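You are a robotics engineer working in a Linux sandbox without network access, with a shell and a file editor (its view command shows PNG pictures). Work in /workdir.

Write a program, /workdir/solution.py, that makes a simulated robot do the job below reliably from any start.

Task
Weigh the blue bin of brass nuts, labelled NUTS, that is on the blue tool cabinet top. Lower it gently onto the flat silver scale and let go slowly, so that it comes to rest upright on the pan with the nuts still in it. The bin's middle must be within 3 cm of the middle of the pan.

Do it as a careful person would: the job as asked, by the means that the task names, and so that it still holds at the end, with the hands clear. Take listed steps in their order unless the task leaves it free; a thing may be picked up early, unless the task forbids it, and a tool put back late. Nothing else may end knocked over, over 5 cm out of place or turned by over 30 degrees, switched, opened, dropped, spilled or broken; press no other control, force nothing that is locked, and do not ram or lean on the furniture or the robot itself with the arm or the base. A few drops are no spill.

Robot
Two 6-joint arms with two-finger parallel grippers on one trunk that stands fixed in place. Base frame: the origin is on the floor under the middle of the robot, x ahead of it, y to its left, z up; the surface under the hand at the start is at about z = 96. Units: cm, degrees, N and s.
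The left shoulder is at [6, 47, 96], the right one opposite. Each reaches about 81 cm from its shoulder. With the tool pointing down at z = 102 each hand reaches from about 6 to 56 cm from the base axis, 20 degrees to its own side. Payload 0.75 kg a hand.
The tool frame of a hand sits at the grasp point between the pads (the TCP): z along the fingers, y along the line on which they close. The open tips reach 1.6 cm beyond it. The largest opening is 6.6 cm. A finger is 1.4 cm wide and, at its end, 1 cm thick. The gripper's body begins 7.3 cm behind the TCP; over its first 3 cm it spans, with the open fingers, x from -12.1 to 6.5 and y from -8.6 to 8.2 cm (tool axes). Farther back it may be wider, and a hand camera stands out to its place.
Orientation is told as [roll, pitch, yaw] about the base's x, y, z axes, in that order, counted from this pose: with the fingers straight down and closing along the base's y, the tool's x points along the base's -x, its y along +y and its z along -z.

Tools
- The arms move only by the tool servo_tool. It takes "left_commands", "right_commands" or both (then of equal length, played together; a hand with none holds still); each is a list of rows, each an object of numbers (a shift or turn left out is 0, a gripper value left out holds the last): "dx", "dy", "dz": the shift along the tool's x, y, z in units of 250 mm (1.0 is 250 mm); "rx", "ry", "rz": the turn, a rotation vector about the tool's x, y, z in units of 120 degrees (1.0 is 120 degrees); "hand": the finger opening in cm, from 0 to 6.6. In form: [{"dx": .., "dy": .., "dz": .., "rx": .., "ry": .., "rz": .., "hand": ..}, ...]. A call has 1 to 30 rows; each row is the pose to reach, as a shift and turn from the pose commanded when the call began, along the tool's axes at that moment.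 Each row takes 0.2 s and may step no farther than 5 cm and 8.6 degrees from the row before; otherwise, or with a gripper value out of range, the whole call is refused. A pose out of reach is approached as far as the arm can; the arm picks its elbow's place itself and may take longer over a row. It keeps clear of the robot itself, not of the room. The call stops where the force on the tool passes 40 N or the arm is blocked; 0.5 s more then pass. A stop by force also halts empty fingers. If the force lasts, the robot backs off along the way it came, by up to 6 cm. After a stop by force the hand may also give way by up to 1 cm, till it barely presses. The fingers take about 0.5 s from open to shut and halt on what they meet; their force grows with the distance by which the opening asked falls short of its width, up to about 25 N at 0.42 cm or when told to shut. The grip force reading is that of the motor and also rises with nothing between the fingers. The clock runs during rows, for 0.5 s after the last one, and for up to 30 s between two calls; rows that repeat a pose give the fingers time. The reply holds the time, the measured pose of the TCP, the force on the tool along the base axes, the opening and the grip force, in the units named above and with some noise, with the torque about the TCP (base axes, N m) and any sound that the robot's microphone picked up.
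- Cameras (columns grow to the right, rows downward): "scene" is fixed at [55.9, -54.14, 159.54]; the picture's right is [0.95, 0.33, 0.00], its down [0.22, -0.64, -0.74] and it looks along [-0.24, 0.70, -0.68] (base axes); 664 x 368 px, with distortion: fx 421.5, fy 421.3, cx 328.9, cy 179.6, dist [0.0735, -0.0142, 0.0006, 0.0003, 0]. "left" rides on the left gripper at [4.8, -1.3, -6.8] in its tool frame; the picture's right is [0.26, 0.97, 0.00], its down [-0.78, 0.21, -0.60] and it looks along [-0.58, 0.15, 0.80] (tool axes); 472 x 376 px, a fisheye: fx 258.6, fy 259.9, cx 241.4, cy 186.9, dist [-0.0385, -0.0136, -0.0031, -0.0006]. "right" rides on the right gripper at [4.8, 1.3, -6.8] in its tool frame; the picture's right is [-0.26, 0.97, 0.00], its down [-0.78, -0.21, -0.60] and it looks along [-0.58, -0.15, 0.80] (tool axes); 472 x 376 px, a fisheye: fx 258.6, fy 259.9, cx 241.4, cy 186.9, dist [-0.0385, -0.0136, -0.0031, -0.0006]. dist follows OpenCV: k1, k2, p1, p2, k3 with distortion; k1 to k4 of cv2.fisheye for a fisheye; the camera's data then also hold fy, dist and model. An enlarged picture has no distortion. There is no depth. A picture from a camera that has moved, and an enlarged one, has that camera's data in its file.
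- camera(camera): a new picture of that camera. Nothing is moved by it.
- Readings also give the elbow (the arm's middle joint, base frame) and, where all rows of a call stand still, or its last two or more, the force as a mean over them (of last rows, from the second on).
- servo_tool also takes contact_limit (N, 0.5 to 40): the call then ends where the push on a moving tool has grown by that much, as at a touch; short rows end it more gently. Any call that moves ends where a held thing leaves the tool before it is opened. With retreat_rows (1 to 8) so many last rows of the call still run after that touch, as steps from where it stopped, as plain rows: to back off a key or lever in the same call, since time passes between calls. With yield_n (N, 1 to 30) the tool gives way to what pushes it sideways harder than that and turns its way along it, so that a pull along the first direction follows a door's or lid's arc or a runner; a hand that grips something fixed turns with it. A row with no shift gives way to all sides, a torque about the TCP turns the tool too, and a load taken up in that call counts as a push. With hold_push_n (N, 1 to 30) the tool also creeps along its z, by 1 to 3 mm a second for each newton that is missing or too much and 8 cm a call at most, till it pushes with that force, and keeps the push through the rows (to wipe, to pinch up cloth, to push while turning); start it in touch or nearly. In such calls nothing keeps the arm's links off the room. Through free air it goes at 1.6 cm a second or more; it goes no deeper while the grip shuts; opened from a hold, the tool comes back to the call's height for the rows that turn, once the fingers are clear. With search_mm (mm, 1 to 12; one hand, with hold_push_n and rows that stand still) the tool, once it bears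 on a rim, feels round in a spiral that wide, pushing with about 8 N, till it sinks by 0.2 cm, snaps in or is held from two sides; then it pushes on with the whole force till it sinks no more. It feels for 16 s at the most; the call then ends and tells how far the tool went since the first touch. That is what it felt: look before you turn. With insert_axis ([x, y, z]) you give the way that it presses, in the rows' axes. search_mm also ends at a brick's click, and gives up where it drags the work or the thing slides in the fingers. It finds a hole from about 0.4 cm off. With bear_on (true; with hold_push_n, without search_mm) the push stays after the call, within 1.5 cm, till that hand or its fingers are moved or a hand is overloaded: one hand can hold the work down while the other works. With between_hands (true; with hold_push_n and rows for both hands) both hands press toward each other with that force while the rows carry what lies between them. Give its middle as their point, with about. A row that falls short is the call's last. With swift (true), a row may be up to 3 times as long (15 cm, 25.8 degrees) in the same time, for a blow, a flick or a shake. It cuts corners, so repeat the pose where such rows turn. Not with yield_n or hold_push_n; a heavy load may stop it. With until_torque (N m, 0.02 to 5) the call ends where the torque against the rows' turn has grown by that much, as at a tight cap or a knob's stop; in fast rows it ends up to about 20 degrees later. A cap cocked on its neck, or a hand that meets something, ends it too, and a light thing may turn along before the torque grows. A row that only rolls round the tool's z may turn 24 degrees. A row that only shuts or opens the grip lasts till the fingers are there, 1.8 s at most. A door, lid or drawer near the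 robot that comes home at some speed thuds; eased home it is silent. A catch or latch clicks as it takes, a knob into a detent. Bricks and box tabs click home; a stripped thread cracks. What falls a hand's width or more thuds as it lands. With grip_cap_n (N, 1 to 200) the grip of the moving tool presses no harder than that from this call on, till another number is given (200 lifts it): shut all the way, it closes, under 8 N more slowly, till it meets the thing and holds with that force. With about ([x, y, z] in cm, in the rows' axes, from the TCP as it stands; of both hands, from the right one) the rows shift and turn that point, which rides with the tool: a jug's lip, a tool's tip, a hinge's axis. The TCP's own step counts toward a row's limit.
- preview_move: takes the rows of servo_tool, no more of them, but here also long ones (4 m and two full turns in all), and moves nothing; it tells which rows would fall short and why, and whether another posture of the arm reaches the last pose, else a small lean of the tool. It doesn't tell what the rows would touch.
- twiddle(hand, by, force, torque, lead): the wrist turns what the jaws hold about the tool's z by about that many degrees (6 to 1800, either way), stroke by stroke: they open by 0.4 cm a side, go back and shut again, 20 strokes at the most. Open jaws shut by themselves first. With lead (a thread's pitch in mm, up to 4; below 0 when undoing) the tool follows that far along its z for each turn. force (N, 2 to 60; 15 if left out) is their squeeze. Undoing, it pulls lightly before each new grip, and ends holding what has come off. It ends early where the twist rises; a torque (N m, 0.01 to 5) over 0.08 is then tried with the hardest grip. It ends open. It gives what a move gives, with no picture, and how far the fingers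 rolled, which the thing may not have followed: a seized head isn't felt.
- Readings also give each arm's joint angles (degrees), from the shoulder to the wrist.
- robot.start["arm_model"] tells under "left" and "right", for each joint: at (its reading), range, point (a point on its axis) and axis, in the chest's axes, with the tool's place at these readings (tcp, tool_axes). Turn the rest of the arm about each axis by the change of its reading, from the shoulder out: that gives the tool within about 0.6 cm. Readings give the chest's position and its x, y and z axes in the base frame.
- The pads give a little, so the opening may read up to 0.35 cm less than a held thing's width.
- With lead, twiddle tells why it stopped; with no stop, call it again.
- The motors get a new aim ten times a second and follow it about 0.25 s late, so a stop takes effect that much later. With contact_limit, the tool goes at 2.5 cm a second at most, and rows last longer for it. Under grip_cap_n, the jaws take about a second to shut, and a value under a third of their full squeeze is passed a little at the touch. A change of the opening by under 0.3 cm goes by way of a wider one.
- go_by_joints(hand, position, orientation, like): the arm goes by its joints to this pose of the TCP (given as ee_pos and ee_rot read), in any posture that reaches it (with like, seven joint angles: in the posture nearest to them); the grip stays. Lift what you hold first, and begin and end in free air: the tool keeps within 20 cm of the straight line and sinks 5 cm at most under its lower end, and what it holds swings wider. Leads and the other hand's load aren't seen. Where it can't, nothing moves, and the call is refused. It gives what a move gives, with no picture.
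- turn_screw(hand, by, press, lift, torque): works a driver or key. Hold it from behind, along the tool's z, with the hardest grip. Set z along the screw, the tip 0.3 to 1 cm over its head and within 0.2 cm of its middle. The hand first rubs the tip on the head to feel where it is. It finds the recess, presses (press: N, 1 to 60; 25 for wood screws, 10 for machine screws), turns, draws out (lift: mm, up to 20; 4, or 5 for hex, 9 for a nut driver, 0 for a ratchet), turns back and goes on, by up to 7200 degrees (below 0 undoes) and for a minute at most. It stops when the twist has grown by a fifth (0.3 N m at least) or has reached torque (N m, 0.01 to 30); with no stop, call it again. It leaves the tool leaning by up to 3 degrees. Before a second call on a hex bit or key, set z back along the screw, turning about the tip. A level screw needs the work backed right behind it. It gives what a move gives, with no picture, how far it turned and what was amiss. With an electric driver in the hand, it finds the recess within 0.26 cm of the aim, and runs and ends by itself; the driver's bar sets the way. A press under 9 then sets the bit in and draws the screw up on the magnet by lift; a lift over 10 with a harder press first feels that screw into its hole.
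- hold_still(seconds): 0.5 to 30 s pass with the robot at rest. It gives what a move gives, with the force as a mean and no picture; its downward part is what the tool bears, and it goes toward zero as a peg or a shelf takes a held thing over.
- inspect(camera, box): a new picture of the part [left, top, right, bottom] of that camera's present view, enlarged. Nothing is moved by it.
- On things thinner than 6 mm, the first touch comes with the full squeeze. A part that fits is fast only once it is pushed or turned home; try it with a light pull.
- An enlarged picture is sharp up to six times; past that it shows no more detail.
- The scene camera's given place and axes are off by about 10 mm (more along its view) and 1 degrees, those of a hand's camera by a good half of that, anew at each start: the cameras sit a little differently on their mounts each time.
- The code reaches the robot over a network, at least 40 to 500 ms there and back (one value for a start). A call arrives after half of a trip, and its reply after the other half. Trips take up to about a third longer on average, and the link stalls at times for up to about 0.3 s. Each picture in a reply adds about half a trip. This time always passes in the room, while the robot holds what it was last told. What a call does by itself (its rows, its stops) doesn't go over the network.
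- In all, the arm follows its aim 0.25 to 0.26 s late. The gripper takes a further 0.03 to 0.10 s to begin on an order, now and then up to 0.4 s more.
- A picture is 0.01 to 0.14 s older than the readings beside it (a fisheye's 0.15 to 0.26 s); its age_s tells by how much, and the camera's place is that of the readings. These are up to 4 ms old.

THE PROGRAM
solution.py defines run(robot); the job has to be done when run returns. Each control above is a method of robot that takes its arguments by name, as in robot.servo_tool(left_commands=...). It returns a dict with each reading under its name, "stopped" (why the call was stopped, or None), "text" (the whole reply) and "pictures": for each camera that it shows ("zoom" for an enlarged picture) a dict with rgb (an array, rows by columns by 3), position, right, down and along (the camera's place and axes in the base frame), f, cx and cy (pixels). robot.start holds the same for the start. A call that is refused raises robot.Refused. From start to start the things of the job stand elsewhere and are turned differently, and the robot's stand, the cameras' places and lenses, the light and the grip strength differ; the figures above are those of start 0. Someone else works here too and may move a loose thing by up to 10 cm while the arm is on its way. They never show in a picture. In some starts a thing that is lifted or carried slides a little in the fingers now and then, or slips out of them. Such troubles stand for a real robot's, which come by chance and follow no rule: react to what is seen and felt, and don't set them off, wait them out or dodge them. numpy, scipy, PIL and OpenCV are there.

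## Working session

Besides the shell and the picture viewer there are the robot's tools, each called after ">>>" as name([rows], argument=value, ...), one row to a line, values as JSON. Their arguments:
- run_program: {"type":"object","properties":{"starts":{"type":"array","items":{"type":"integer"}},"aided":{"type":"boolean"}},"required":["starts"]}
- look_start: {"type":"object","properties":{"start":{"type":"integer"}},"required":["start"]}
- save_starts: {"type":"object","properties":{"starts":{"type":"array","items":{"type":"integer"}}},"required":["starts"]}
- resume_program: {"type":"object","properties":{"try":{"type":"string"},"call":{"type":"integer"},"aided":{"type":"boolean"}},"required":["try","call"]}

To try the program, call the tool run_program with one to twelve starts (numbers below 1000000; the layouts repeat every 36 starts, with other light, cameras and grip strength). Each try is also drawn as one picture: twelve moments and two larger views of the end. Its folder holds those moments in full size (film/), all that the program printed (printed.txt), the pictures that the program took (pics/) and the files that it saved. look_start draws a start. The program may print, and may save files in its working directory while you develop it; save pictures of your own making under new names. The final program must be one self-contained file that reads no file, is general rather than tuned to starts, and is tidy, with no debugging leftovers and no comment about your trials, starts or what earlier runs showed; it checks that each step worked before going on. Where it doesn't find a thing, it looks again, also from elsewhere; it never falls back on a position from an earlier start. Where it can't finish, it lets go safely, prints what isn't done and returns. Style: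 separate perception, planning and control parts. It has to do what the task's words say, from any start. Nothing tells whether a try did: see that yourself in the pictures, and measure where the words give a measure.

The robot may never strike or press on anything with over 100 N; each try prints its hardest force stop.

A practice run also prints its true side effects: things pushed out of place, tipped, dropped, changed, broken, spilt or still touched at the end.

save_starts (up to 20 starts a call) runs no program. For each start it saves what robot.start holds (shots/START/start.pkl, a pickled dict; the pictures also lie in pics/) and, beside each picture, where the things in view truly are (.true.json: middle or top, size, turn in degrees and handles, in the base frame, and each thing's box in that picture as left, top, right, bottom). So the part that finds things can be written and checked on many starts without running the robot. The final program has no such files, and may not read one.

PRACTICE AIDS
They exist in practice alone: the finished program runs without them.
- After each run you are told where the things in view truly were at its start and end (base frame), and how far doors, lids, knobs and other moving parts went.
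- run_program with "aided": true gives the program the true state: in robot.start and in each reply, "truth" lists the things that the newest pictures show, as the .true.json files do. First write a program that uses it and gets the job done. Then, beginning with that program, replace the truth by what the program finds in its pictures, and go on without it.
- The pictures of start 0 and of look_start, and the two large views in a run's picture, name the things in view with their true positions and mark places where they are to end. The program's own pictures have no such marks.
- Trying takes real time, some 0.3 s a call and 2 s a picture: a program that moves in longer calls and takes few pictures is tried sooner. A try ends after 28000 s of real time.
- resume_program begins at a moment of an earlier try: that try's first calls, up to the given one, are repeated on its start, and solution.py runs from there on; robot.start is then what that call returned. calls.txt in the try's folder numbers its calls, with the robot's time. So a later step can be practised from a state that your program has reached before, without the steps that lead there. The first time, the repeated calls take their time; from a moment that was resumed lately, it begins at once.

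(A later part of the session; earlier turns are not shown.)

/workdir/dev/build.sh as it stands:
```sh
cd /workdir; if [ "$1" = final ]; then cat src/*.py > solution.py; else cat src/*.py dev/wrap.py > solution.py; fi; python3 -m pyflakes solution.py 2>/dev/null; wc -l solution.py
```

```bash
cd /workdir && sh dev/build.sh final && wc -l solution.py && awk 'length>100' solution.py && sed -n 1,420p solution.py
```

```text
1016 solution.py
1016 solution.py
"""Weigh the blue bin of nuts: carry it by an end wall and set it down on the scale.

Lengths are in cm and angles in degrees. A pose is a 4 x 4 matrix in the base frame.
The bin's frame lies in the middle of its underside, x along its length. The scale's
frame lies in the middle of the pan's surface, x pointing away from the display.
"""
import copy
import functools
import itertools
from dataclasses import dataclass

import cv2
import numpy as np
from scipy import ndimage
from scipy.spatial.distance import cdist
from scipy.spatial.transform import Rotation

TABLE_Z = 96.0
BIN_LENGTH, BIN_WIDTH, BIN_HEIGHT = 23.5, 15.0, 8.8
BIN_LIP, BIN_TAPER, BIN_WALL = 0.38, 0.47, 0.3
SCALE_LENGTH, SCALE_WIDTH, PAN_Z = 21.85, 16.8, TABLE_Z + 1.8
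PLATE_MIDDLE = np.array([-1.8, 0.0, 0.0])
BUTTON, BUTTON_RADIUS = np.array([-10.4, -5.5, 0.2]), 0.85
PAN_TOLERANCE = 3.0
SIDES = {"left": 1, "right": -1}
OTHER = {"left": "right", "right": "left"}


class Setback(Exception):
    """A step did not work; the job is taken up again from a new look."""


# ---------------------------------------------------------------- geometry

def make_pose(position=(0, 0, 0), rotation=np.eye(3)):
    pose = np.eye(4)
    pose[:3, :3], pose[:3, 3] = rotation, position
    return pose


def shift(x=0.0, y=0.0, z=0.0):
    return make_pose((x, y, z))


def spin(axes, angles):
    return make_pose(rotation=Rotation.from_euler(axes, angles, degrees=True).as_matrix())


def level_pose(x, y, z, yaw):
    return shift(x, y, z) @ spin("z", yaw)


def inverse(pose):
    return np.linalg.inv(pose)


def transform(pose, points):
    return np.asarray(points) @ pose[:3, :3].T + pose[:3, 3]


def yaw_of(pose):
    return np.degrees(np.arctan2(pose[1, 0], pose[0, 0]))


def tilt_of(pose):
    return angle_between(pose[:3, 2], [0, 0, 1])


def difference(goal, pose):
    """The shift and the rotation vector (degrees) that take pose to goal, in base axes."""
    turn = Rotation.from_matrix(goal[:3, :3] @ pose[:3, :3].T).as_rotvec(degrees=True)
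    return np.concatenate([goal[:3, 3] - pose[:3, 3], turn])


def advance(pose, step):
    """The pose after a step of the kind that difference gives."""
    turn = Rotation.from_rotvec(step[3:], degrees=True).as_matrix()
    return make_pose(pose[:3, 3] + step[:3], turn @ pose[:3, :3])


def size_of(step):
    return np.linalg.norm(step[:3]), np.linalg.norm(step[3:])


def near(goal, pose, tolerance):
    """Whether two poses agree within tolerance (cm, degrees)."""
    return bool(np.all(np.less(size_of(difference(goal, pose)), tolerance)))


def unit(vectors):
    return vectors / np.linalg.norm(vectors, axis=-1, keepdims=True)


def angle_between(first, second):
    return np.degrees(np.arccos(np.clip(np.sum(unit(first) * unit(second), axis=-1), -1, 1)))


def grid(*axes):
    """Every combination of the axes' values, one to a row."""
    return np.stack(np.meshgrid(*axes, indexing="ij"), axis=-1).reshape(-1, len(axes))


def rounded_rectangle(length, width, radius):
    """Points about 1 cm apart round a rectangle with round corners, and their normals."""
    points, normals = [], []
    half = np.array([length / 2 - radius, width / 2 - radius, 0.0])
    corners = [half * signs for signs in ((1, 1, 0), (-1, 1, 0), (-1, -1, 0), (1, -1, 0))]
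    for k, corner in enumerate(corners):
        for angle in np.radians(90 * k + np.array([15, 45, 75, 90])):
            normals.append(np.array([np.cos(angle), np.sin(angle), 0.0]))
            points.append(corner + radius * normals[-1])
        start, side = points[-1], corners[(k + 1) % 4] - corner
        for part in np.linspace(0, 1, int(np.linalg.norm(side)) + 1)[1:]:
            points.append(start + part * side)
            normals.append(normals[-1])
    return np.array(points), np.array(normals)


# -------------------------------------------------------------- perception

# How far a pose may be from the one expected: three shifts and three turns.
RESTING = (5, 5, 0.02, 0.05, 0.05, 10)
LOOSE = (3, 3, 2, 6, 6, 10)
SCENE_CAMERA_ERROR = (0.7, 0.7, 0.7, 0.7, 0.7, 0.7)
HAND_CAMERA_ERROR = (0.6, 0.6, 0.6, 2.5, 2.5, 2.5)
# What the left hand's camera has clear between and above its open fingers: directions in
# radians to the right of and below its axis. The right hand's has the mirror image.
CLEAR_FIELD = ((-0.74, -0.72), (0.74, -0.72), (0.92, -0.45), (0.92, 0.25), (0.36, -0.15),
               (0.24, -0.08), (0.33, 0.72), (-0.6, 0.72), (-0.25, -0.3), (-0.92, -0.18),
               (-0.92, -0.45))
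# Balls that cover a hand with shut fingers: how far along the tool's z, and the radius.
HAND_BALLS = ((0.5, 1.8), (-1.5, 2.4), (-4.0, 3.4), (-7.0, 4.5))
WORK_AREA_MIDDLE, WORK_AREA_EXTENT = (48.0, 0.0), (21, 81)
NEARBY = (12, 12)


@functools.cache
def field_margins():
    corners = np.rint(100 * np.array(CLEAR_FIELD) + 100).astype(np.int32)
    field = cv2.fillPoly(np.zeros((201, 201), np.uint8), [corners], 1)
    return cv2.distanceTransform(field, cv2.DIST_L2, 3) / 100


def clear_margin(side, points):
    """How far (radians) points in a hand camera's frame lie inside its clear field."""
    radius = np.hypot(points[..., 0], points[..., 1]) + 1e-9
    gain = np.arctan2(radius, points[..., 2]) / radius
    column, row = (np.clip(100.5 + 100 * gain * offset, 0, 200).astype(int)
                   for offset in (SIDES[side] * points[..., 0], points[..., 1]))
    return field_margins()[row, column]


class Lens:
    """Maps points in a camera's frame to its pixels."""

    def __init__(self, picture):
        self.focal = np.array([picture["f"], picture.get("fy", picture["f"])])
        self.centre = np.array([picture["cx"], picture["cy"]])
        self.size = np.array(picture["rgb"].shape[1::-1])
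        self.fisheye = picture.get("model") == "fisheye"
        self.dist = np.asarray(picture.get("dist", np.zeros(5)))

    def pixels(self, points):
        k = self.dist
        depth = np.maximum(points[..., 2], 1e-3)
        x, y = (np.clip(points[..., i] / depth, -2.5, 2.5) for i in (0, 1))
        r2 = x * x + y * y
        if self.fisheye:
            angle = np.arctan(np.sqrt(r2))
            gain = angle * np.polyval([*k[::-1], 1], angle ** 2) / (np.sqrt(r2) + 1e-9)
            x, y = x * gain, y * gain
        else:
            gain = np.polyval([k[4], k[1], k[0], 1], np.minimum(r2, 2))
            x, y = (x * gain + 2 * k[2] * x * y + k[3] * (r2 + 2 * x * x),
                    y * gain + 2 * k[3] * x * y + k[2] * (r2 + 2 * y * y))
        return np.stack([x, y], axis=-1) * self.focal + self.centre

    def box(self, points, margin):
        """The part of the picture round these points, or None if it is not worth enlarging."""
        pixels, margin = self.pixels(points), self.focal * np.radians(margin)
        corners = np.clip([pixels.min(axis=0) - margin, pixels.max(axis=0) + margin], 0, self.size)
        share = (corners[1] - corners[0]) / self.size
        if share.min() < 0.1 or share.max() > 0.8:
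            return None
        return corners.astype(int).ravel().tolist()


def camera_pose(picture):
    axes = np.array([picture["right"], picture["down"], picture["along"]]).T
    return make_pose(picture["position"], Rotation.from_matrix(axes).as_matrix())


class View:
    """A picture as colour layers, with the camera's pose as given and as corrected."""

    def __init__(self, camera, picture):
        self.camera, self.lens = camera, Lens(picture)
        self.given = self.pose = camera_pose(picture)
        self.spread = HAND_CAMERA_ERROR if camera in SIDES else SCENE_CAMERA_ERROR
        rgb = cv2.GaussianBlur(picture["rgb"].astype(np.float32), (0, 0), 0.7)
        red, green, blue = np.moveaxis(rgb, -1, 0)
        self.layers = {
            "blue": (blue - np.maximum(red, green) - np.maximum(green - red, 0)) / (blue + 15),
            "tint": (blue - (red + green) / 2) / 150,
            "bright": np.log(rgb.mean(axis=-1) + 20),
            "brass": (np.minimum(red, green) - blue) / (red + 15),
        }

    def blank_out(self, hand):
        """Marks as unknown what the fingers of a hand at this pose may hide."""
        hidden = np.zeros(self.lens.size[::-1], np.uint8)
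        sphere = unit(grid((-1, 0.01, 1), (-1, 0, 1), (-1, 0, 1)))
        for along, radius in HAND_BALLS:
            ball = transform(inverse(self.pose) @ hand, radius * sphere + [0, 0, along])
            cv2.fillConvexPoly(hidden, cv2.convexHull(self.lens.pixels(ball).astype(np.int32)), 1)
        for layer in self.layers.values():
            layer[hidden > 0] = np.nan

    def sample(self, layer, points):
        """The layer where base-frame points appear, NaN where the picture cannot show them."""
        points = transform(inverse(self.pose), points)
        pixels = self.lens.pixels(points)
        values = ndimage.map_coordinates(self.layers[layer], [pixels[..., 1], pixels[..., 0]],
                                         order=1, cval=np.nan)
        if self.camera in SIDES:
            values[clear_margin(self.camera, points) == 0] = np.nan
        return values


class Prism:
    """An upright convex shape that is told from its surroundings by one colour layer."""

    layer = edge_layer = least_step = least_support = None

    def __init__(self, top, bottom, normals):
        self.top, self.bottom, self.normals = top, bottom, normals
        self.middle = (top.mean(axis=0) + bottom.mean(axis=0)) / 2

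    def outline(self, pose, eye):
        """Points of the silhouette seen from eye, and the outward direction at each."""
        eye = transform(inverse(pose), eye)
        facing = ((eye - self.bottom) * self.normals).sum(axis=1) > 0
        points = [np.where(facing[:, None], self.bottom, self.top)]
        tangents = [np.cross([0, 0, 1], self.normals)]
        parts = np.linspace(0, 1, int(self.top[0, 2] - self.bottom[0, 2]) + 1)[1:-1, None]
        for i in np.flatnonzero(facing != np.roll(facing, 1)):
            foot, head = ((ring[i] + ring[i - 1]) / 2 for ring in (self.bottom, self.top))
            points.append(foot + parts * (head - foot))
            tangents.append(np.tile(head - foot, (len(parts), 1)))
        points = np.concatenate(points)
        outward = unit(np.cross(np.concatenate(tangents), points - eye))
        outward *= np.sign(((points - self.middle) * outward).sum(axis=1))[:, None]
        return transform(pose, points), outward @ pose[:3, :3].T

    def edges(self, view, pose, window):
        """How far outward of each silhouette point the picture has the edge (NaN: none)."""
        eye = view.pose[:3, 3]
        points, outward = self.outline(pose, eye)
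        pixel = np.linalg.norm(points - eye, axis=1).mean() / view.lens.focal[0]
        stride = max(pixel / 2, window / 25)
        count = int(np.ceil(window / stride)) + 4
        offsets = np.arange(-count, count + 1) * stride
        lines = points[:, None] + offsets[None, :, None] * outward[:, None]
        values = view.sample(self.edge_layer, lines)
        steps = np.nan_to_num(values[:, :-6] - values[:, 6:])
        steps *= self.plausible(view.sample("blue", lines))
        offsets = offsets[3:-3]
        best = np.argmax(steps * np.exp(-0.5 * (offsets / window) ** 2), axis=1)
        peak = steps[np.arange(len(points)), best]
        crest = np.abs(np.arange(len(offsets)) - best[:, None]) <= 4
        weights = np.maximum(steps - 0.6 * peak[:, None], 0) * crest + 1e-12
        found = (weights * offsets).sum(axis=1) / weights.sum(axis=1)
        return points, outward, np.where(peak > self.least_step, found, np.nan), pixel


class BinShape(Prism):
    layer, edge_layer, least_step, least_support = "blue", "tint", 0.08, 0.5

    def __init__(self):
        body, normals = rounded_rectangle(BIN_LENGTH, BIN_WIDTH, 1.0)
        rim = body + normals * [0, BIN_LIP, 0] + [0, 0, BIN_HEIGHT]
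        super().__init__(rim, body - BIN_TAPER * normals + [0, 0, 0.25], normals)
        self.probes = grid(np.linspace(-10.8, 10.8, 4), np.linspace(-6.5, 6.5, 3), (0.8, 8.2))

    def plausible(self, blue):
        return (blue[:, :-6] > 0.25) & (blue[:, 6:] < 0.45)

    def likeness(self, values):
        return np.nan_to_num(np.clip((values - 0.35) / 0.2, -0.5, 0.5)).mean(axis=-1)


class ScaleShape(Prism):
    layer, edge_layer, least_step, least_support = "bright", "bright", 0.1, 0.4

    def __init__(self):
        plate, normals = rounded_rectangle(SCALE_LENGTH, SCALE_WIDTH, 2.0)
        plate += PLATE_MIDDLE
        super().__init__(plate, plate - [0, 0, 0.4], normals)
        self.probes = np.concatenate([(plate + side * normals)[::4] for side in (-1.3, 1.3)])

    def plausible(self, blue):
        return (blue[:, :-6] < 0.3) & (blue[:, 6:] < 0.3)

    def likeness(self, values):
        inner, outer = np.split(values, 2, axis=-1)
        return np.nan_to_num(np.clip((inner - outer) / 0.3, -0.5, 1)).mean(axis=-1)


BIN, SCALE = BinShape(), ScaleShape()


class Thing:
    """A shape at an estimated pose."""

    def __init__(self, shape, pose):
        self.shape, self.pose = shape, pose

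    def support(self, views):
        """The share of the silhouette that the pictures show where the pose puts it."""
        return np.mean([np.mean(np.abs(self.shape.edges(view, self.pose, 0.6)[2]) < 0.3)
                        for view in views])

    def confirmed(self, views):
        return self.support(views) >= self.shape.least_support


def search(shape, views, middle, extent, cell=0.5):
    """The two level poses, turned well apart, near middle that look most like the shape."""
    heights, level = np.unique(shape.probes[:, 2], return_inverse=True)
    border = int(np.linalg.norm(shape.probes[:, :2], axis=1).max() / cell) + 1
    counts = [int(half / cell) for half in extent]
    axes = [np.arange(-count - border, count + border + 1) * cell for count in counts]
    lattice = (middle + grid(*axes, heights)).reshape(*map(len, axes), -1, 3)
    maps = [view.sample(shape.layer, lattice) for view in views]
    places = border + grid(*(np.arange(0, 2 * count + 1, 3) for count in counts))
    options = []
    for yaw in range(-90, 90, 6):
        offsets = np.rint(transform(spin("z", yaw), shape.probes)[:, :2] / cell).astype(int)
        i, j = np.moveaxis(places[:, None] + offsets, -1, 0)
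        scores = sum(shape.likeness(values[i, j, level]) for values in maps)
        options.append((scores.max(), yaw, *lattice[(*places[scores.argmax()], 0)][:2]))
    best = max(options)
    rival = max(option for option in options if 40 < abs(option[1] - best[1]) < 140)
    return [level_pose(x, y, middle[2], yaw) for _, yaw, x, y in (best, rival)]


def align(view, things):
    """Turns a camera's pose until the things lie roughly where its picture shows them."""
    eye, swing = view.pose[:3, 3], np.linspace(-3.6, 3.6, 19) * view.spread[-1]
    turns = grid(swing, swing, swing[1::2]) @ view.pose[:3, :3].T
    matrices = Rotation.from_rotvec(turns, degrees=True).as_matrix()
    scores = -0.006 * ((turns / view.spread[-1]) ** 2).sum(axis=1)
    for thing in things:
        rays = transform(thing.pose, thing.shape.probes) - eye
        scores += thing.shape.likeness(view.sample(thing.shape.layer, eye + rays @ matrices))
    view.pose = advance(view.pose, np.concatenate([np.zeros(3), turns[scores.argmax()]]))


def fit(things, views, priors, windows=(2.5, 1.8, 1.2, 0.8, 0.5, 0.4)):
    """Moves things and cameras until the silhouettes lie on the edges in the pictures.

    priors maps each thing or view that may move to its expected pose and the spread of that.
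    """
    slots = {item: slice(6 * k, 6 * k + 6) for k, item in enumerate(priors)}
    for window in np.repeat(windows, 3):
        matrix, vector = np.zeros((6 * len(slots),) * 2), np.zeros(6 * len(slots))
        for item, (expected, spread) in priors.items():
            weights = np.asarray(spread, dtype=float) ** -2
            matrix[slots[item], slots[item]] += np.diag(weights)
            vector[slots[item]] += weights * difference(expected, item.pose)
        for thing, view in itertools.product(things, views):
            points, outward, found, pixel = thing.shape.edges(view, thing.pose, window)
            rows = np.zeros((len(points), len(vector)))
            for item, sign in ((thing, 1), (view, -1)):
                if item in slots:
                    lever = np.radians(np.cross(points - item.pose[:3, 3], outward))
                    rows[:, slots[item]] = sign * np.hstack([outward, lever])
            trust = np.nan_to_num(1 / (1 + (3 * found / window) ** 2) ** 2)
            weights = trust / (0.15 ** 2 + pixel ** 2 + (window / 3) ** 2)
            matrix += rows.T @ (weights[:, None] * rows)
            vector += rows.T @ (weights * np.nan_to_num(found))
        step = np.linalg.solve(matrix, vector)
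        for item, slot in slots.items():
            item.pose = advance(item.pose, step[slot])


def refit(shape, guess, views, spread):
    thing = Thing(shape, guess)
    fit([thing], views, {thing: (guess, spread)})
    return thing


def settled(pose):
    """The bin's pose set flat on the cabinet top or on the pan; None unless it nearly is so."""
    for height in (TABLE_Z, PAN_Z):
        if abs(pose[2, 3] - height) < 0.8 and tilt_of(pose) < 3.5:
            return level_pose(*pose[:2, 3], height, yaw_of(pose))
    return None


def button_contrast(pose, views):
    """How much darker than the plate round it the tare button's place looks."""
    ring = np.array([[np.cos(a), np.sin(a), 0] for a in np.radians(range(0, 360, 30))])
    spots = transform(pose, BUTTON + np.array([0.55 * ring, 1.5 * ring]))
    levels = [np.median(view.sample("bright", spots), axis=1) for view in views]
    return np.nansum([plate - button for button, plate in levels])


def facing_button(pose, views):
    """The scale's outline fits two poses: turns this one round if the button says so."""
    turned = pose @ shift(*(2 * PLATE_MIDDLE)) @ spin("z", 180)
    return turned if button_contrast(turned, views) > button_contrast(pose, views) + 0.5 else pose


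def shows_nuts(pose, views):
    """Whether brass is seen on the floor of the bin at this pose."""
    floor = transform(pose, grid(np.arange(-10, 10.1, 0.5), np.arange(-6, 6.1, 0.5), (1.2,)))
    return any(np.sum(view.sample("brass", floor) > 0.15) >= 4 for view in views)
```

```bash
cd /workdir && sed -n 420,720p solution.py
```

```text
class Tracker:
    """Keeps the poses of the bin and the scale, and of the cameras that have stayed put."""

    def __init__(self):
        self.bin = self.scale = None
        self.calibrated = {}

    def places(self):
        return np.array([self.bin.pose[:3, 3], self.scale.pose[:3, 3]])

    def knows(self, view):
        known = self.calibrated.get(view.camera)
        return known is not None and near(view.given, known.given, (2.0, 2.5))

    def recall(self, views):
        """Gives the cameras that have stayed put their corrected poses; returns those views."""
        steady = [view for view in views if self.knows(view)]
        for view in steady:
            known = self.calibrated[view.camera]
            view.pose = known.pose @ inverse(known.given) @ view.given
        return steady

    def merit(self, things, views):
        """How well things explain the pictures. A scale is likelier to have stayed put, and
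        things are likelier to face the robot than to stand crosswise."""
        return sum(thing.support(views) + 0.25 * (thing is self.scale)
                   + 0.1 * abs(thing.pose[0, 0]) for thing in things)

    def explain(self, views, hypotheses):
        """Fits each hypothesis (things and their spreads) with the cameras; returns the best."""
        results = []
        for spreads in hypotheses:
            things, copies = list(spreads), [copy.copy(view) for view in views]
            priors = {thing: (thing.pose, spread) for thing, spread in spreads.items() if spread}
            for view in itertools.filterfalse(self.knows, copies):
                align(view, things)
                priors[view] = (view.given, view.spread)
            fit(things, copies, priors)
            results.append((things, copies))
        return max(results, key=lambda result: self.merit(*result))

    def interpret(self, views):
        """The likeliest bin and scale in the whole work area, and the views corrected by them."""
        self.recall(views)
        guesses = [search(BIN, [view], [*WORK_AREA_MIDDLE, TABLE_Z], WORK_AREA_EXTENT)[0]
                   for view in views] + ([self.bin.pose] if self.bin else [])
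        spread = LOOSE if self.bin else RESTING
        [found], views = self.explain(views, [{Thing(BIN, guess): spread} for guess in guesses])
        flat = settled(found.pose)
        pose, spread = (found.pose, LOOSE) if flat is None else (flat, RESTING)
        guesses = search(SCALE, views, [*WORK_AREA_MIDDLE, PAN_Z], WORK_AREA_EXTENT)
        scales = [{Thing(SCALE, guess): RESTING} for guess in guesses]
        scales += [{self.scale: None}] if self.scale else []
        return self.explain(views, [{Thing(BIN, pose): spread} | scale for scale in scales])

    def keep(self, things, views):
        if things[1] is not self.scale:
            things[1].pose = facing_button(things[1].pose, views)
        self.bin, self.scale = things

    def survey(self, views):
        """Looks for both things anew; keeps them and the cameras' poses if they are confirmed."""
        things, views = self.interpret(views)
        if not all(thing is self.scale or thing.confirmed(views) for thing in things):
            return False
        self.keep(things, views)
        self.calibrated = {view.camera: view for view in views}
        return True

    def follow(self, views, expected, hand, resting):
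        """Finds the bin near its expected pose, and the scale should it have been moved."""
        views = self.recall(views)
        for view in views:
            view.blank_out(hand)
        kept, found = (refit(BIN, guess, views, LOOSE)
                       for guess in (expected, search(BIN, views, expected[:3, 3], NEARBY)[0]))
        if found.support(views) < kept.support(views) + 0.05:
            found = kept
        if found.support(views) < BIN.least_support / 2:
            return False
        if resting and (flat := settled(found.pose)) is not None:
            found = refit(BIN, flat, views, RESTING)
        guess = search(SCALE, views, self.scale.pose[:3, 3], NEARBY)[0]
        moved = refit(SCALE, guess, views, RESTING)
        scale = max(self.scale, moved, key=lambda thing: self.merit([thing], views))
        self.keep([found, scale], views)
        return True


# ---------------------------------------------------------------- planning

SHOULDER = np.array([6.0, 47.0, 96.0])
LINK_LENGTH, WRIST_TO_TCP = 30.3, 20.0
REACH, EASY_REACH, WRIST_BEND = (25.0, 59.2), 56.0, (20.0, 121.0)
DOWN = make_pose(rotation=np.diag([-1.0, 1.0, -1.0]))
CARRY_Z = PAN_Z + 2.0
STANDOFF = 7.0
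# The longest part of a route, and the largest turn, between two looks at the carried bin.
LEG = (3.0, 8.0)
LOWEST_LOOKOUT = 121.0
# Set down square, the bin would press the tare button; turned and shifted, its corner clears it.
LANDING = level_pose(0.4, 1.4, 0.0, -15.0)
PARKING_DISTANCE = 19.0
BOX = grid((-13, 0, 13), (-9, 9), (0, BIN_HEIGHT))


def skeleton(side, hand):
    """Shoulder, elbow, wrist and TCP of an arm whose hand has this pose."""
    shoulder = SHOULDER * [1, SIDES[side], 1]
    wrist = transform(hand, [0, 0, -WRIST_TO_TCP])
    along = unit(wrist - shoulder)
    rise = np.sqrt(max(LINK_LENGTH ** 2 - np.sum((wrist - shoulder) ** 2) / 4, 0))
    elbow = (shoulder + wrist) / 2 + rise * unit([0, 0, 1] - along * along[2])
    return np.array([shoulder, elbow, wrist, hand[:3, 3]])


def body(side, hand):
    """Points along an arm whose hand has this pose."""
    joints = skeleton(side, hand)
    return np.linspace(joints[:-1], joints[1:], 7).reshape(-1, 3)


def stretch(side, hand):
    shoulder, _, wrist, _ = skeleton(side, hand)
    return np.linalg.norm(wrist - shoulder)


def reachable(side, hand):
    shoulder, elbow, wrist, tcp = skeleton(side, hand)
    return (REACH[0] < np.linalg.norm(wrist - shoulder) < REACH[1]
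            and WRIST_BEND[0] < angle_between(wrist - elbow, tcp - wrist) < WRIST_BEND[1])


def within_reach(side, hand):
    """The pose, drawn toward the shoulder if the stretched arm would fall short of it."""
    shoulder, _, wrist, _ = skeleton(side, hand)
    excess = max(stretch(side, hand) - REACH[1] - 1.0, 0)
    return shift(*(excess * unit(shoulder - wrist))) @ hand


def grip_on_wall(side, tilt):
    """The hand's pose in the bin's frame: astride the near end wall, leaning to its own side."""
    depth = np.interp(tilt, (45, 55), (2.3, 1.2))
    return (shift(-(BIN_LENGTH - BIN_WALL) / 2, 0, BIN_HEIGHT - depth)
            @ spin("XZ", (-SIDES[side] * tilt, -SIDES[side] * 90)) @ DOWN)


def plan_route(start, goal):
    """Level poses of the bin, just above the scale: up, in line with the goal, then across."""
    first = level_pose(*start[:2, 3], CARRY_Z, yaw_of(start))
    last = level_pose(*goal[:2, 3], CARRY_Z, yaw_of(goal))
    corner = level_pose(last[0, 3], first[1, 3], CARRY_Z, yaw_of(start))
    route = [first]
    for end in (corner, last):
        begin, step = route[-1], difference(end, route[-1])
        distance, angle = size_of(step)
        count = int(np.ceil(max((distance - 1.0) / LEG[0], (angle - 3.0) / LEG[1])))
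        route += [advance(begin, step * k / count) for k in range(1, count + 1)]
    return route


def facing_away(pose):
    """The bin is alike at both ends: of its two poses, the one with x away from the robot."""
    return pose if pose[0, 0] >= 0 else pose @ spin("z", 180)


def corner_heights(pose):
    corners = grid((-1, 1), (-1, 1), (0,)) * [BIN_LENGTH / 2, BIN_WIDTH / 2, 0]
    return transform(pose, corners)[:, 2]


@dataclass
class Carry:
    side: str
    grip: np.ndarray
    start: np.ndarray
    goal: np.ndarray

    def sweep(self):
        """Points that the carrying arm passes through."""
        return np.concatenate([body(self.side, shift(z=rise) @ pose @ self.grip)
                               for pose in (self.start, self.goal) for rise in (0, STANDOFF)])


def plan_carry(start, goal):
    """The arm and grip that take the bin from start to goal, if any. The hand leans no more
    than it takes to keep the arm well bent, since a stretched arm moves in jerks."""
    poses = [start, goal, shift(z=STANDOFF - 1.0) @ start, *plan_route(start, goal)]
    best, least_cost = None, np.inf
    for tilt, side in itertools.product(range(15, 55, 3), SIDES):
        grip = grip_on_wall(side, tilt)
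        strain = max(stretch(side, pose @ grip) for pose in poses) - EASY_REACH
        cost = tilt + 3 * max(tilt - 45, 0) + 8 * max(strain, 0)
        if cost < least_cost and all(reachable(side, pose @ grip) for pose in poses):
            best, least_cost = Carry(side, grip, start, goal), cost
    return best


def plan_job(bin_pose, scale_pose):
    """A carry onto the pan or, if no one arm can do that, to a place beside the scale."""
    start = facing_away(bin_pose)
    carry = plan_carry(start, facing_away(scale_pose @ LANDING))
    if carry is None and abs(start[1, 3] - scale_pose[1, 3]) > PARKING_DISTANCE + 2:
        beside = scale_pose[1, 3] + np.copysign(PARKING_DISTANCE, start[1, 3] - scale_pose[1, 3])
        carry = plan_carry(start, level_pose(scale_pose[0, 3], beside, TABLE_Z, 0))
    return carry


def shaded(points, eye, arm):
    """The share of the points that an arm hides from eye."""
    lines = np.linspace(points, eye, 14)[1:]
    gaps = cdist(lines.reshape(-1, 3), arm).min(axis=1).reshape(lines.shape[:2]).min(axis=0)
    return np.clip((12 - gaps) / 5, 0, 1).mean()


@dataclass
class Lookouts:
    poses: dict
    targets: np.ndarray

    def suit(self, carry, targets):
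        """Whether the free hand can watch this carry from its lookout without hindering it."""
        watcher = OTHER[carry.side]
        room = cdist(body(watcher, self.poses[watcher]), carry.sweep()).min()
        return room > 18 and np.all(np.linalg.norm(targets - self.targets, axis=1) < (12, 5))


class Scout:
    """Chooses the poses from which the hands' cameras look at the bin and the scale."""

    def __init__(self, scene_eye, mounts):
        self.scene_eye, self.mounts = scene_eye, mounts

    def aim(self, side, eye, sights):
        """The hand's pose that best frames sights from eye, and the share framed."""
        angles = grid(SIDES[side] * np.arange(-100, 51, 10), range(-60, 11, 7))
        hands = Rotation.from_euler("ZY", angles, degrees=True).as_matrix() @ DOWN[:3, :3]
        mount = self.mounts[side]
        margins = clear_margin(side, (sights - eye) @ (hands @ mount[:3, :3]))
        framed = np.clip(margins / 0.12, 0, 1).mean(axis=1)
        for k in np.argsort(-framed)[:12]:
            hand = make_pose(eye - hands[k] @ mount[:3, 3], hands[k])
            if hand[2, 3] > LOWEST_LOOKOUT and reachable(side, hand):
                return hand, framed[k]
        return None, 0.0

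    def lookout(self, side, targets, other_arm, farthest):
        """A near, steep view across the scene camera's, hiding nothing, clear of the other arm."""
        weights = np.array([1, 2])
        sights = (np.repeat(targets, weights, axis=0)[:, None] + BOX).reshape(-1, 3)
        options = []
        across = SIDES[side] * np.arange(-18, 49, 6)
        for eye in grid(range(8, farthest + 1, 6), across, range(124, 143, 6)):
            hand, framed = self.aim(side, eye, sights)
            if hand is None:
                continue
            arm, rays = body(side, hand), eye - targets
            flaws = (np.linalg.norm(rays, axis=1) / 16
                     + np.maximum(angle_between(rays, [0, 0, 1]) - 40, 0) / 8
                     + np.maximum(45 - angle_between(rays, self.scene_eye - targets), 0) / 5)
            hidden = 1 - framed + shaded(sights, self.scene_eye, arm)
            hidden += 0.5 * shaded(sights, eye, other_arm)
            crowding = max(24 - cdist(arm, other_arm).min(), 0)
            options.append((weights @ flaws + 40 * hidden + 5 * crowding, hand))
        return min(options, key=lambda option: option[0])[1]

    def plan(self, targets, carry=None):
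        """Lookouts for both hands: clear of the carry if one is planned, else well back."""
        holder, sweep, farthest = "left", [SHOULDER], 26
        if carry:
            holder, sweep, farthest = carry.side, carry.sweep(), 44
        watcher = OTHER[holder]
        poses = {watcher: self.lookout(watcher, targets, sweep, farthest)}
        poses[holder] = self.lookout(holder, targets, body(watcher, poses[watcher]), farthest)
        return Lookouts(poses, targets)


def faults(bin_pose, scale_pose):
    """What keeps the bin's place from being the one asked for."""
    x, y, z = transform(inverse(scale_pose), bin_pose[:3, 3])
    button = transform(inverse(bin_pose) @ scale_pose, BUTTON)
    beyond = np.maximum(np.abs(button[:2]) - [BIN_LENGTH / 2, BIN_WIDTH / 2], 0)
    checks = {
        "the bin does not stand upright on the pan": abs(z) > 0.8 or tilt_of(bin_pose) > 4,
        "the bin is not in the middle of the pan": np.hypot(x, y) > PAN_TOLERANCE - 0.4,
        "the bin stands on the tare button": np.linalg.norm(beyond) < BUTTON_RADIUS / 2,
    }
    return [fault for fault, applies in checks.items() if applies]


# ----------------------------------------------------------------- control

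# Gaits: the longest row and the longest stretch between two readings of the hand's pose.
TRAVEL, CAREFUL, CREEP = (3.5, 100.0), (1.0, 1.6), (0.2, 1.0)
NUDGE = np.repeat([0.4, 0.8], 3)
WIDE_OPEN, ON_WALL = 6.6, (0.1, 0.9)
FIRM_TOUCH = 18.0
GRIP_SAG, LANDING_PITCH, HOP = 3.0, 1.0, 2.5
SEARCH_SPOTS = ((46, 0), (46, 35), (46, -35))
ATTEMPTS = 12
```

```bash
cd /workdir && sed -n 720,1016p solution.py
```

```text
ATTEMPTS = 12


class Link:
    """The robot, with the readings of its latest reply."""

    def __init__(self, robot):
        self.robot, self.readings = robot, dict(robot.start)

    def call(self, control, **arguments):
        try:
            reply = getattr(self.robot, control)(**arguments)
        except self.robot.Refused as refusal:
            raise Setback(f"{control} was refused ({refusal})") from refusal
        self.readings.update(reply)
        return reply

    def view(self, camera, box=None):
        if box is None:
            return View(camera, self.call("camera", camera=camera)["pictures"][camera])
        return View(camera, self.call("inspect", camera=camera, box=box)["pictures"]["zoom"])


class Arm:
    """One arm. Its joints are soft, so every move is reckoned from the measured pose."""

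    def __init__(self, link, side):
        self.link, self.side = link, side
        self.aim = self.pose

    def reading(self, name):
        return self.link.readings[f"{self.side}_{name}"]

    @property
    def pose(self):
        return shift(*self.reading("ee_pos")) @ spin("xyz", self.reading("ee_rot")) @ DOWN

    @property
    def holding(self):
        return ON_WALL[0] < self.reading("width") < ON_WALL[1]

    def play(self, aims, openings):
        rows = []
        for aim, opening in zip(aims, openings):
            values = difference(inverse(self.aim) @ aim, np.eye(4)) / np.repeat([25, 120], 3)
            rows.append(dict(zip(("dx", "dy", "dz", "rx", "ry", "rz"), values.tolist())))
            if opening is not None:
                rows[-1]["hand"] = float(opening)
        reply = self.link.call("servo_tool", **{f"{self.side}_commands": rows})
        if reply["stopped"]:
            self.aim = self.pose
            raise Setback(f"the {self.side} arm was stopped ({reply['stopped']})")
        self.aim = aims[-1]

    def nudge(self, step, gait):
        """Changes the aim by step, or by as much of it as the gait allows, easing in and out."""
        pace, stride = gait
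        distance, angle = size_of(step)
        step = step / max(distance / stride, angle / (3 * stride), 1)
        step = difference(within_reach(self.side, advance(self.aim, step)), self.aim)
        distance, angle = size_of(step)
        count = int(np.pi / 2 * max(distance / pace, angle / min(3 * pace, 5.5))) + 1
        parts = (1 - np.cos(np.linspace(0, np.pi, count + 1)[1:])) / 2
        aims = [advance(self.aim, step * part) for part in (*parts, 1.0)]
        for first in range(0, len(aims), 30):
            self.play(aims[first:first + 30], itertools.repeat(None))

    def move(self, goal, gait, tolerance=(3.0, 6.0), corrections=4):
        """Goes to goal and corrects what is left, until it is within tolerance (cm, degrees)."""
        strides = int(size_of(difference(goal, self.pose))[0] / gait[1]) + 1
        for _ in range(strides + corrections):
            if near(goal, self.pose, tolerance):
                return
            self.nudge(difference(goal, self.pose), gait)

    def set_fingers(self, *openings):
        self.play([self.aim] * len(openings), openings)

    def pinch(self):
        """Shuts the fingers slowly, so that they do not jerk the bin."""
        self.set_fingers(*np.linspace(WIDE_OPEN, 0, 19)[1:], 0, 0)

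    def release(self):
        """Eases the grip first, then opens slowly."""
        self.set_fingers(*np.repeat([0.32, 0.65, 1.0], 4), *np.linspace(1.4, WIDE_OPEN, 14))

    def touch_down(self, goal=None, step=0.4):
        """Sinks toward goal, or straight down, until the hand stops following; then eases off."""
        line = self.pose if goal is None else goal
        stalls, patience = 0, 7
        for _ in range(40):
            height = self.pose[2, 3]
            correction = np.clip(0.5 * difference(line, self.pose), -NUDGE, NUDGE) * (stalls == 0)
            correction[2] = -step
            self.nudge(correction, CREEP)
            followed = (height - self.pose[2, 3]) / step
            stalls, patience = (0, 4) if followed > 0.35 else (stalls + 1, patience)
            if stalls == patience or (followed < 0.6 and self.reading("force")[2] > FIRM_TOUCH):
                self.nudge(difference(shift(z=step * stalls / 2), np.eye(4)), CREEP)
                return
        raise Setback("nothing bore the bin as it was lowered")

    def withdraw(self):
        """Draws the open fingers straight up out of the bin."""
        self.move(shift(z=STANDOFF) @ self.pose, CAREFUL, (1.0, 3.0), corrections=2)


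class Job:
    """Looks, carries the bin and looks again, until it stands on the pan."""

    def __init__(self, robot):
        self.link = Link(robot)
        self.arms = {side: Arm(self.link, side) for side in SIDES}
        views = {camera: View(camera, picture)
                 for camera, picture in robot.start["pictures"].items()}
        self.lenses = {camera: view.lens for camera, view in views.items()}
        self.scene_pose = views["scene"].pose
        self.mounts = {side: inverse(self.arms[side].pose) @ views[side].pose for side in SIDES}
        self.scout = Scout(self.scene_pose[:3, 3], self.mounts)
        self.tracker = Tracker()
        self.lookouts = self.lookouts_for(*self.tracker.interpret(list(views.values()))[0])
        self.in_hand = None
        self.dropped = False
        self.overhead_views = []
        self.undone = []

    def lookouts_for(self, *things):
        poses = [thing.pose for thing in things]
        return self.scout.plan(np.array(poses)[:, :3, 3], plan_job(*poses))

    def frame(self, camera, targets):
        """The box of this camera's picture to enlarge on targets, if any."""
        if targets is None:
            return None
        pose, margin = self.scene_pose, 3.0
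        if camera in SIDES:
            pose, margin = self.arms[camera].pose @ self.mounts[camera], 6.0
        sights = (targets[:, None] + BOX * [1.15, 1.3, 1]).reshape(-1, 3)
        return self.lenses[camera].box(transform(inverse(pose), sights), margin)

    def look(self, sides, targets=None):
        """Pictures from these hands and from the scene camera."""
        return [self.link.view(camera, self.frame(camera, targets)) for camera in (*sides, "scene")]

    def take_lookouts(self):
        """Sends first the hand whose lookout lies farther from the other hand."""
        def room(side):
            return size_of(difference(self.lookouts.poses[side], self.arms[OTHER[side]].pose))[0]

        for side in sorted(SIDES, key=room, reverse=True):
            self.arms[side].move(self.lookouts.poses[side], TRAVEL)

    def survey(self):
        """Finds the bin and the scale, from other lookouts if need be."""
        self.take_lookouts()
        if self.tracker.survey(self.look(SIDES, self.lookouts.targets)):
            return
        for x, y in SEARCH_SPOTS:
            self.lookouts = self.scout.plan(np.array([(x, y + 12, PAN_Z), (x, y - 12, PAN_Z)]))
            self.take_lookouts()
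            if self.tracker.survey(self.look(SIDES)):
                return
        raise Setback("the bin and the scale were not both found")

    def watch(self, carry, expected, resting=False):
        """The bin's pose as the free hand and the scene camera see it. The goal keeps its
        place on the scale, should that be moved."""
        scale = self.tracker.scale
        targets = np.array([expected[:3, 3], scale.pose[:3, 3]])
        views = self.look([OTHER[carry.side]], targets)
        if not self.tracker.follow(views, expected, self.arms[carry.side].pose, resting):
            raise Setback("the bin is out of sight")
        carry.goal = self.tracker.scale.pose @ inverse(scale.pose) @ carry.goal
        return facing_away(self.tracker.bin.pose)

    def grasp(self, arm, carry):
        hand, goal = carry.start @ carry.grip, carry.goal
        for rise, gait, tolerance in ((STANDOFF, TRAVEL, (0.6, 2.0)), (0.0, CAREFUL, (0.35, 1.5))):
            arm.move(shift(z=rise) @ hand, gait, tolerance)
            if not near(self.watch(carry, carry.start, resting=True), carry.start, (1.2, 5.0)):
                raise Setback("the bin has been moved")
            if not near(goal, carry.goal, (1.2, 5.0)):
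                raise Setback("the scale has been moved")
        if not near(hand, arm.pose, (1.2, 5.0)):
            raise Setback("the hand did not get to the bin's wall")
        arm.pinch()
        if not arm.holding:
            raise Setback("the fingers missed the bin's wall")
        seen = self.watch(carry, carry.start, resting=True)
        self.in_hand, self.dropped = inverse(arm.pose) @ seen @ spin("y", GRIP_SAG), False

    def check_hold(self, arm, carry, resting=False):
        """Sees how the bin hangs in the hand now, and returns its pose."""
        if not arm.holding:
            raise Setback("the bin has slipped out")
        expected = arm.pose @ self.in_hand
        seen = self.watch(carry, expected, resting)
        trust = 0.6 if near(seen, expected, (1.0, 4.0)) and not resting else 1.0
        self.in_hand = inverse(arm.pose) @ advance(expected, trust * difference(seen, expected))
        if not near(seen @ carry.grip, arm.pose, (2.6, 22.0)):
            self.dropped = True
            raise Setback("the bin has slid too far in the fingers")
        return seen

    def steer(self, arm, carry, pose):
        """Brings the held bin to pose, until it is seen near it with no corner hanging low."""
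        for _ in range(8):
            arm.move(pose @ inverse(self.in_hand), CAREFUL, (0.6, 1.5), corrections=1)
            seen = self.check_hold(arm, carry)
            if near(seen, pose, (1.2, 4.0)) and corner_heights(seen).min() > PAN_Z + 1.0:
                return
        raise Setback("the bin could not be kept on its route")

    def convey(self, arm, carry):
        route = plan_route(carry.start, carry.goal)
        self.steer(arm, carry, route[0])
        while len(route) > 1:
            self.steer(arm, carry, route[1])
            route = plan_route(route[1], carry.goal)

    def set_down(self, arm, carry):
        """Lowers the bin and lets go, once it is seen to sit flat at the goal, without having
        slid down in the fingers on the way."""
        for tolerance in (0.6, 0.7, 0.8, 1.0):
            arm.touch_down(carry.goal @ spin("y", LANDING_PITCH) @ inverse(self.in_hand))
            expected = arm.pose @ self.in_hand
            seen = self.check_hold(arm, carry, resting=True)
            seated = near(seen, carry.goal, (tolerance, 4 * tolerance)) and tilt_of(seen) < 1.0
            if seated and expected[2, 3] - seen[2, 3] < 0.9:
                arm.release()
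                self.in_hand = None
                arm.withdraw()
                self.overhead_views = [self.link.view(arm.side)]
                return
            arm.move(shift(z=HOP) @ carry.goal @ inverse(self.in_hand), CREEP, (0.6, 1.5))
        raise Setback("the bin could not be seated at its goal")

    def let_go(self):
        """Sets down whatever a hand holds and brings the hands up clear of it."""
        if self.in_hand is not None and not any(arm.holding for arm in self.arms.values()):
            self.dropped = True
        self.in_hand = None
        for arm in self.arms.values():
            width = arm.reading("width")
            steps = ((arm.touch_down, arm.holding),
                     (arm.release, ON_WALL[0] < width < WIDE_OPEN - 1),
                     (arm.withdraw, arm.pose[2, 3] < CARRY_Z + BIN_HEIGHT + 2),
                     (arm.release, width <= ON_WALL[0]))
            for step in [step for step, needed in steps if needed]:
                try:
                    step()
                except Setback as setback:
                    print(f"While letting go: {setback}.")

    def in_place(self):
        """Looks at the bin and notes what is not done; returns whether it can stay as it is."""
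        self.undone = ["the bin's place could not be checked"]
        self.survey()
        self.undone = faults(self.tracker.bin.pose, self.tracker.scale.pose)
        if self.dropped:
            self.undone.append("the bin slipped and has not been set down gently since")
        if self.undone:
            return False
        views = [*self.overhead_views, *self.tracker.calibrated.values()]
        if not shows_nuts(self.tracker.bin.pose, views):
            self.undone.append("no nuts are seen in the bin")
        return True

    def move_bin(self):
        carry = plan_job(self.tracker.bin.pose, self.tracker.scale.pose)
        if carry is None:
            raise Setback("neither arm can carry the bin from where it stands")
        if not self.lookouts.suit(carry, self.tracker.places()):
            self.lookouts = self.lookouts_for(self.tracker.bin, self.tracker.scale)
            return
        arm = self.arms[carry.side]
        self.grasp(arm, carry)
        self.convey(arm, carry)
        self.set_down(arm, carry)

    def run(self):
        for attempts_left in range(ATTEMPTS, -1, -1):
            try:
                if self.in_place() or attempts_left == 0:
                    break
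                self.move_bin()
            except Setback as setback:
                print(f"Setback: {setback}.")
                self.let_go()
        if self.undone:
            print(f"Not done: {'; '.join(self.undone)}.")
        else:
            print("The bin stands on the pan with its nuts, and the hands are clear.")


def run(robot):
    Job(robot).run()
```

```bash
cd /workdir && python - <<'E'
import ast,re,collections
s=open('solution.py').read()
t=ast.parse(s)
names=set()
for n in ast.walk(t):
    if isinstance(n,(ast.FunctionDef,ast.ClassDef)): names.add(n.name)
    if isinstance(n,ast.Name) and isinstance(n.ctx,ast.Store): names.add(n.id)
    if isinstance(n,ast.Attribute) and isinstance(n.ctx,ast.Store): names.add(n.attr)
    if isinstance(n,ast.alias): names.add((n.asname or n.name).split('.')[0])
    if isinstance(n,ast.arg): names.add(n.arg)
for x in sorted(names):
    if len(re.findall(r'\b'+re.escape(x)+r'\b',s))<2: print('once:',x)
print('truth' in s, 'open(' in s)
E
cp solution.py old/solution_v3.py; md5sum solution.py
```

```text
False False
a0958bf5b038079d9e1d79d4a0816dd8  solution.py
```

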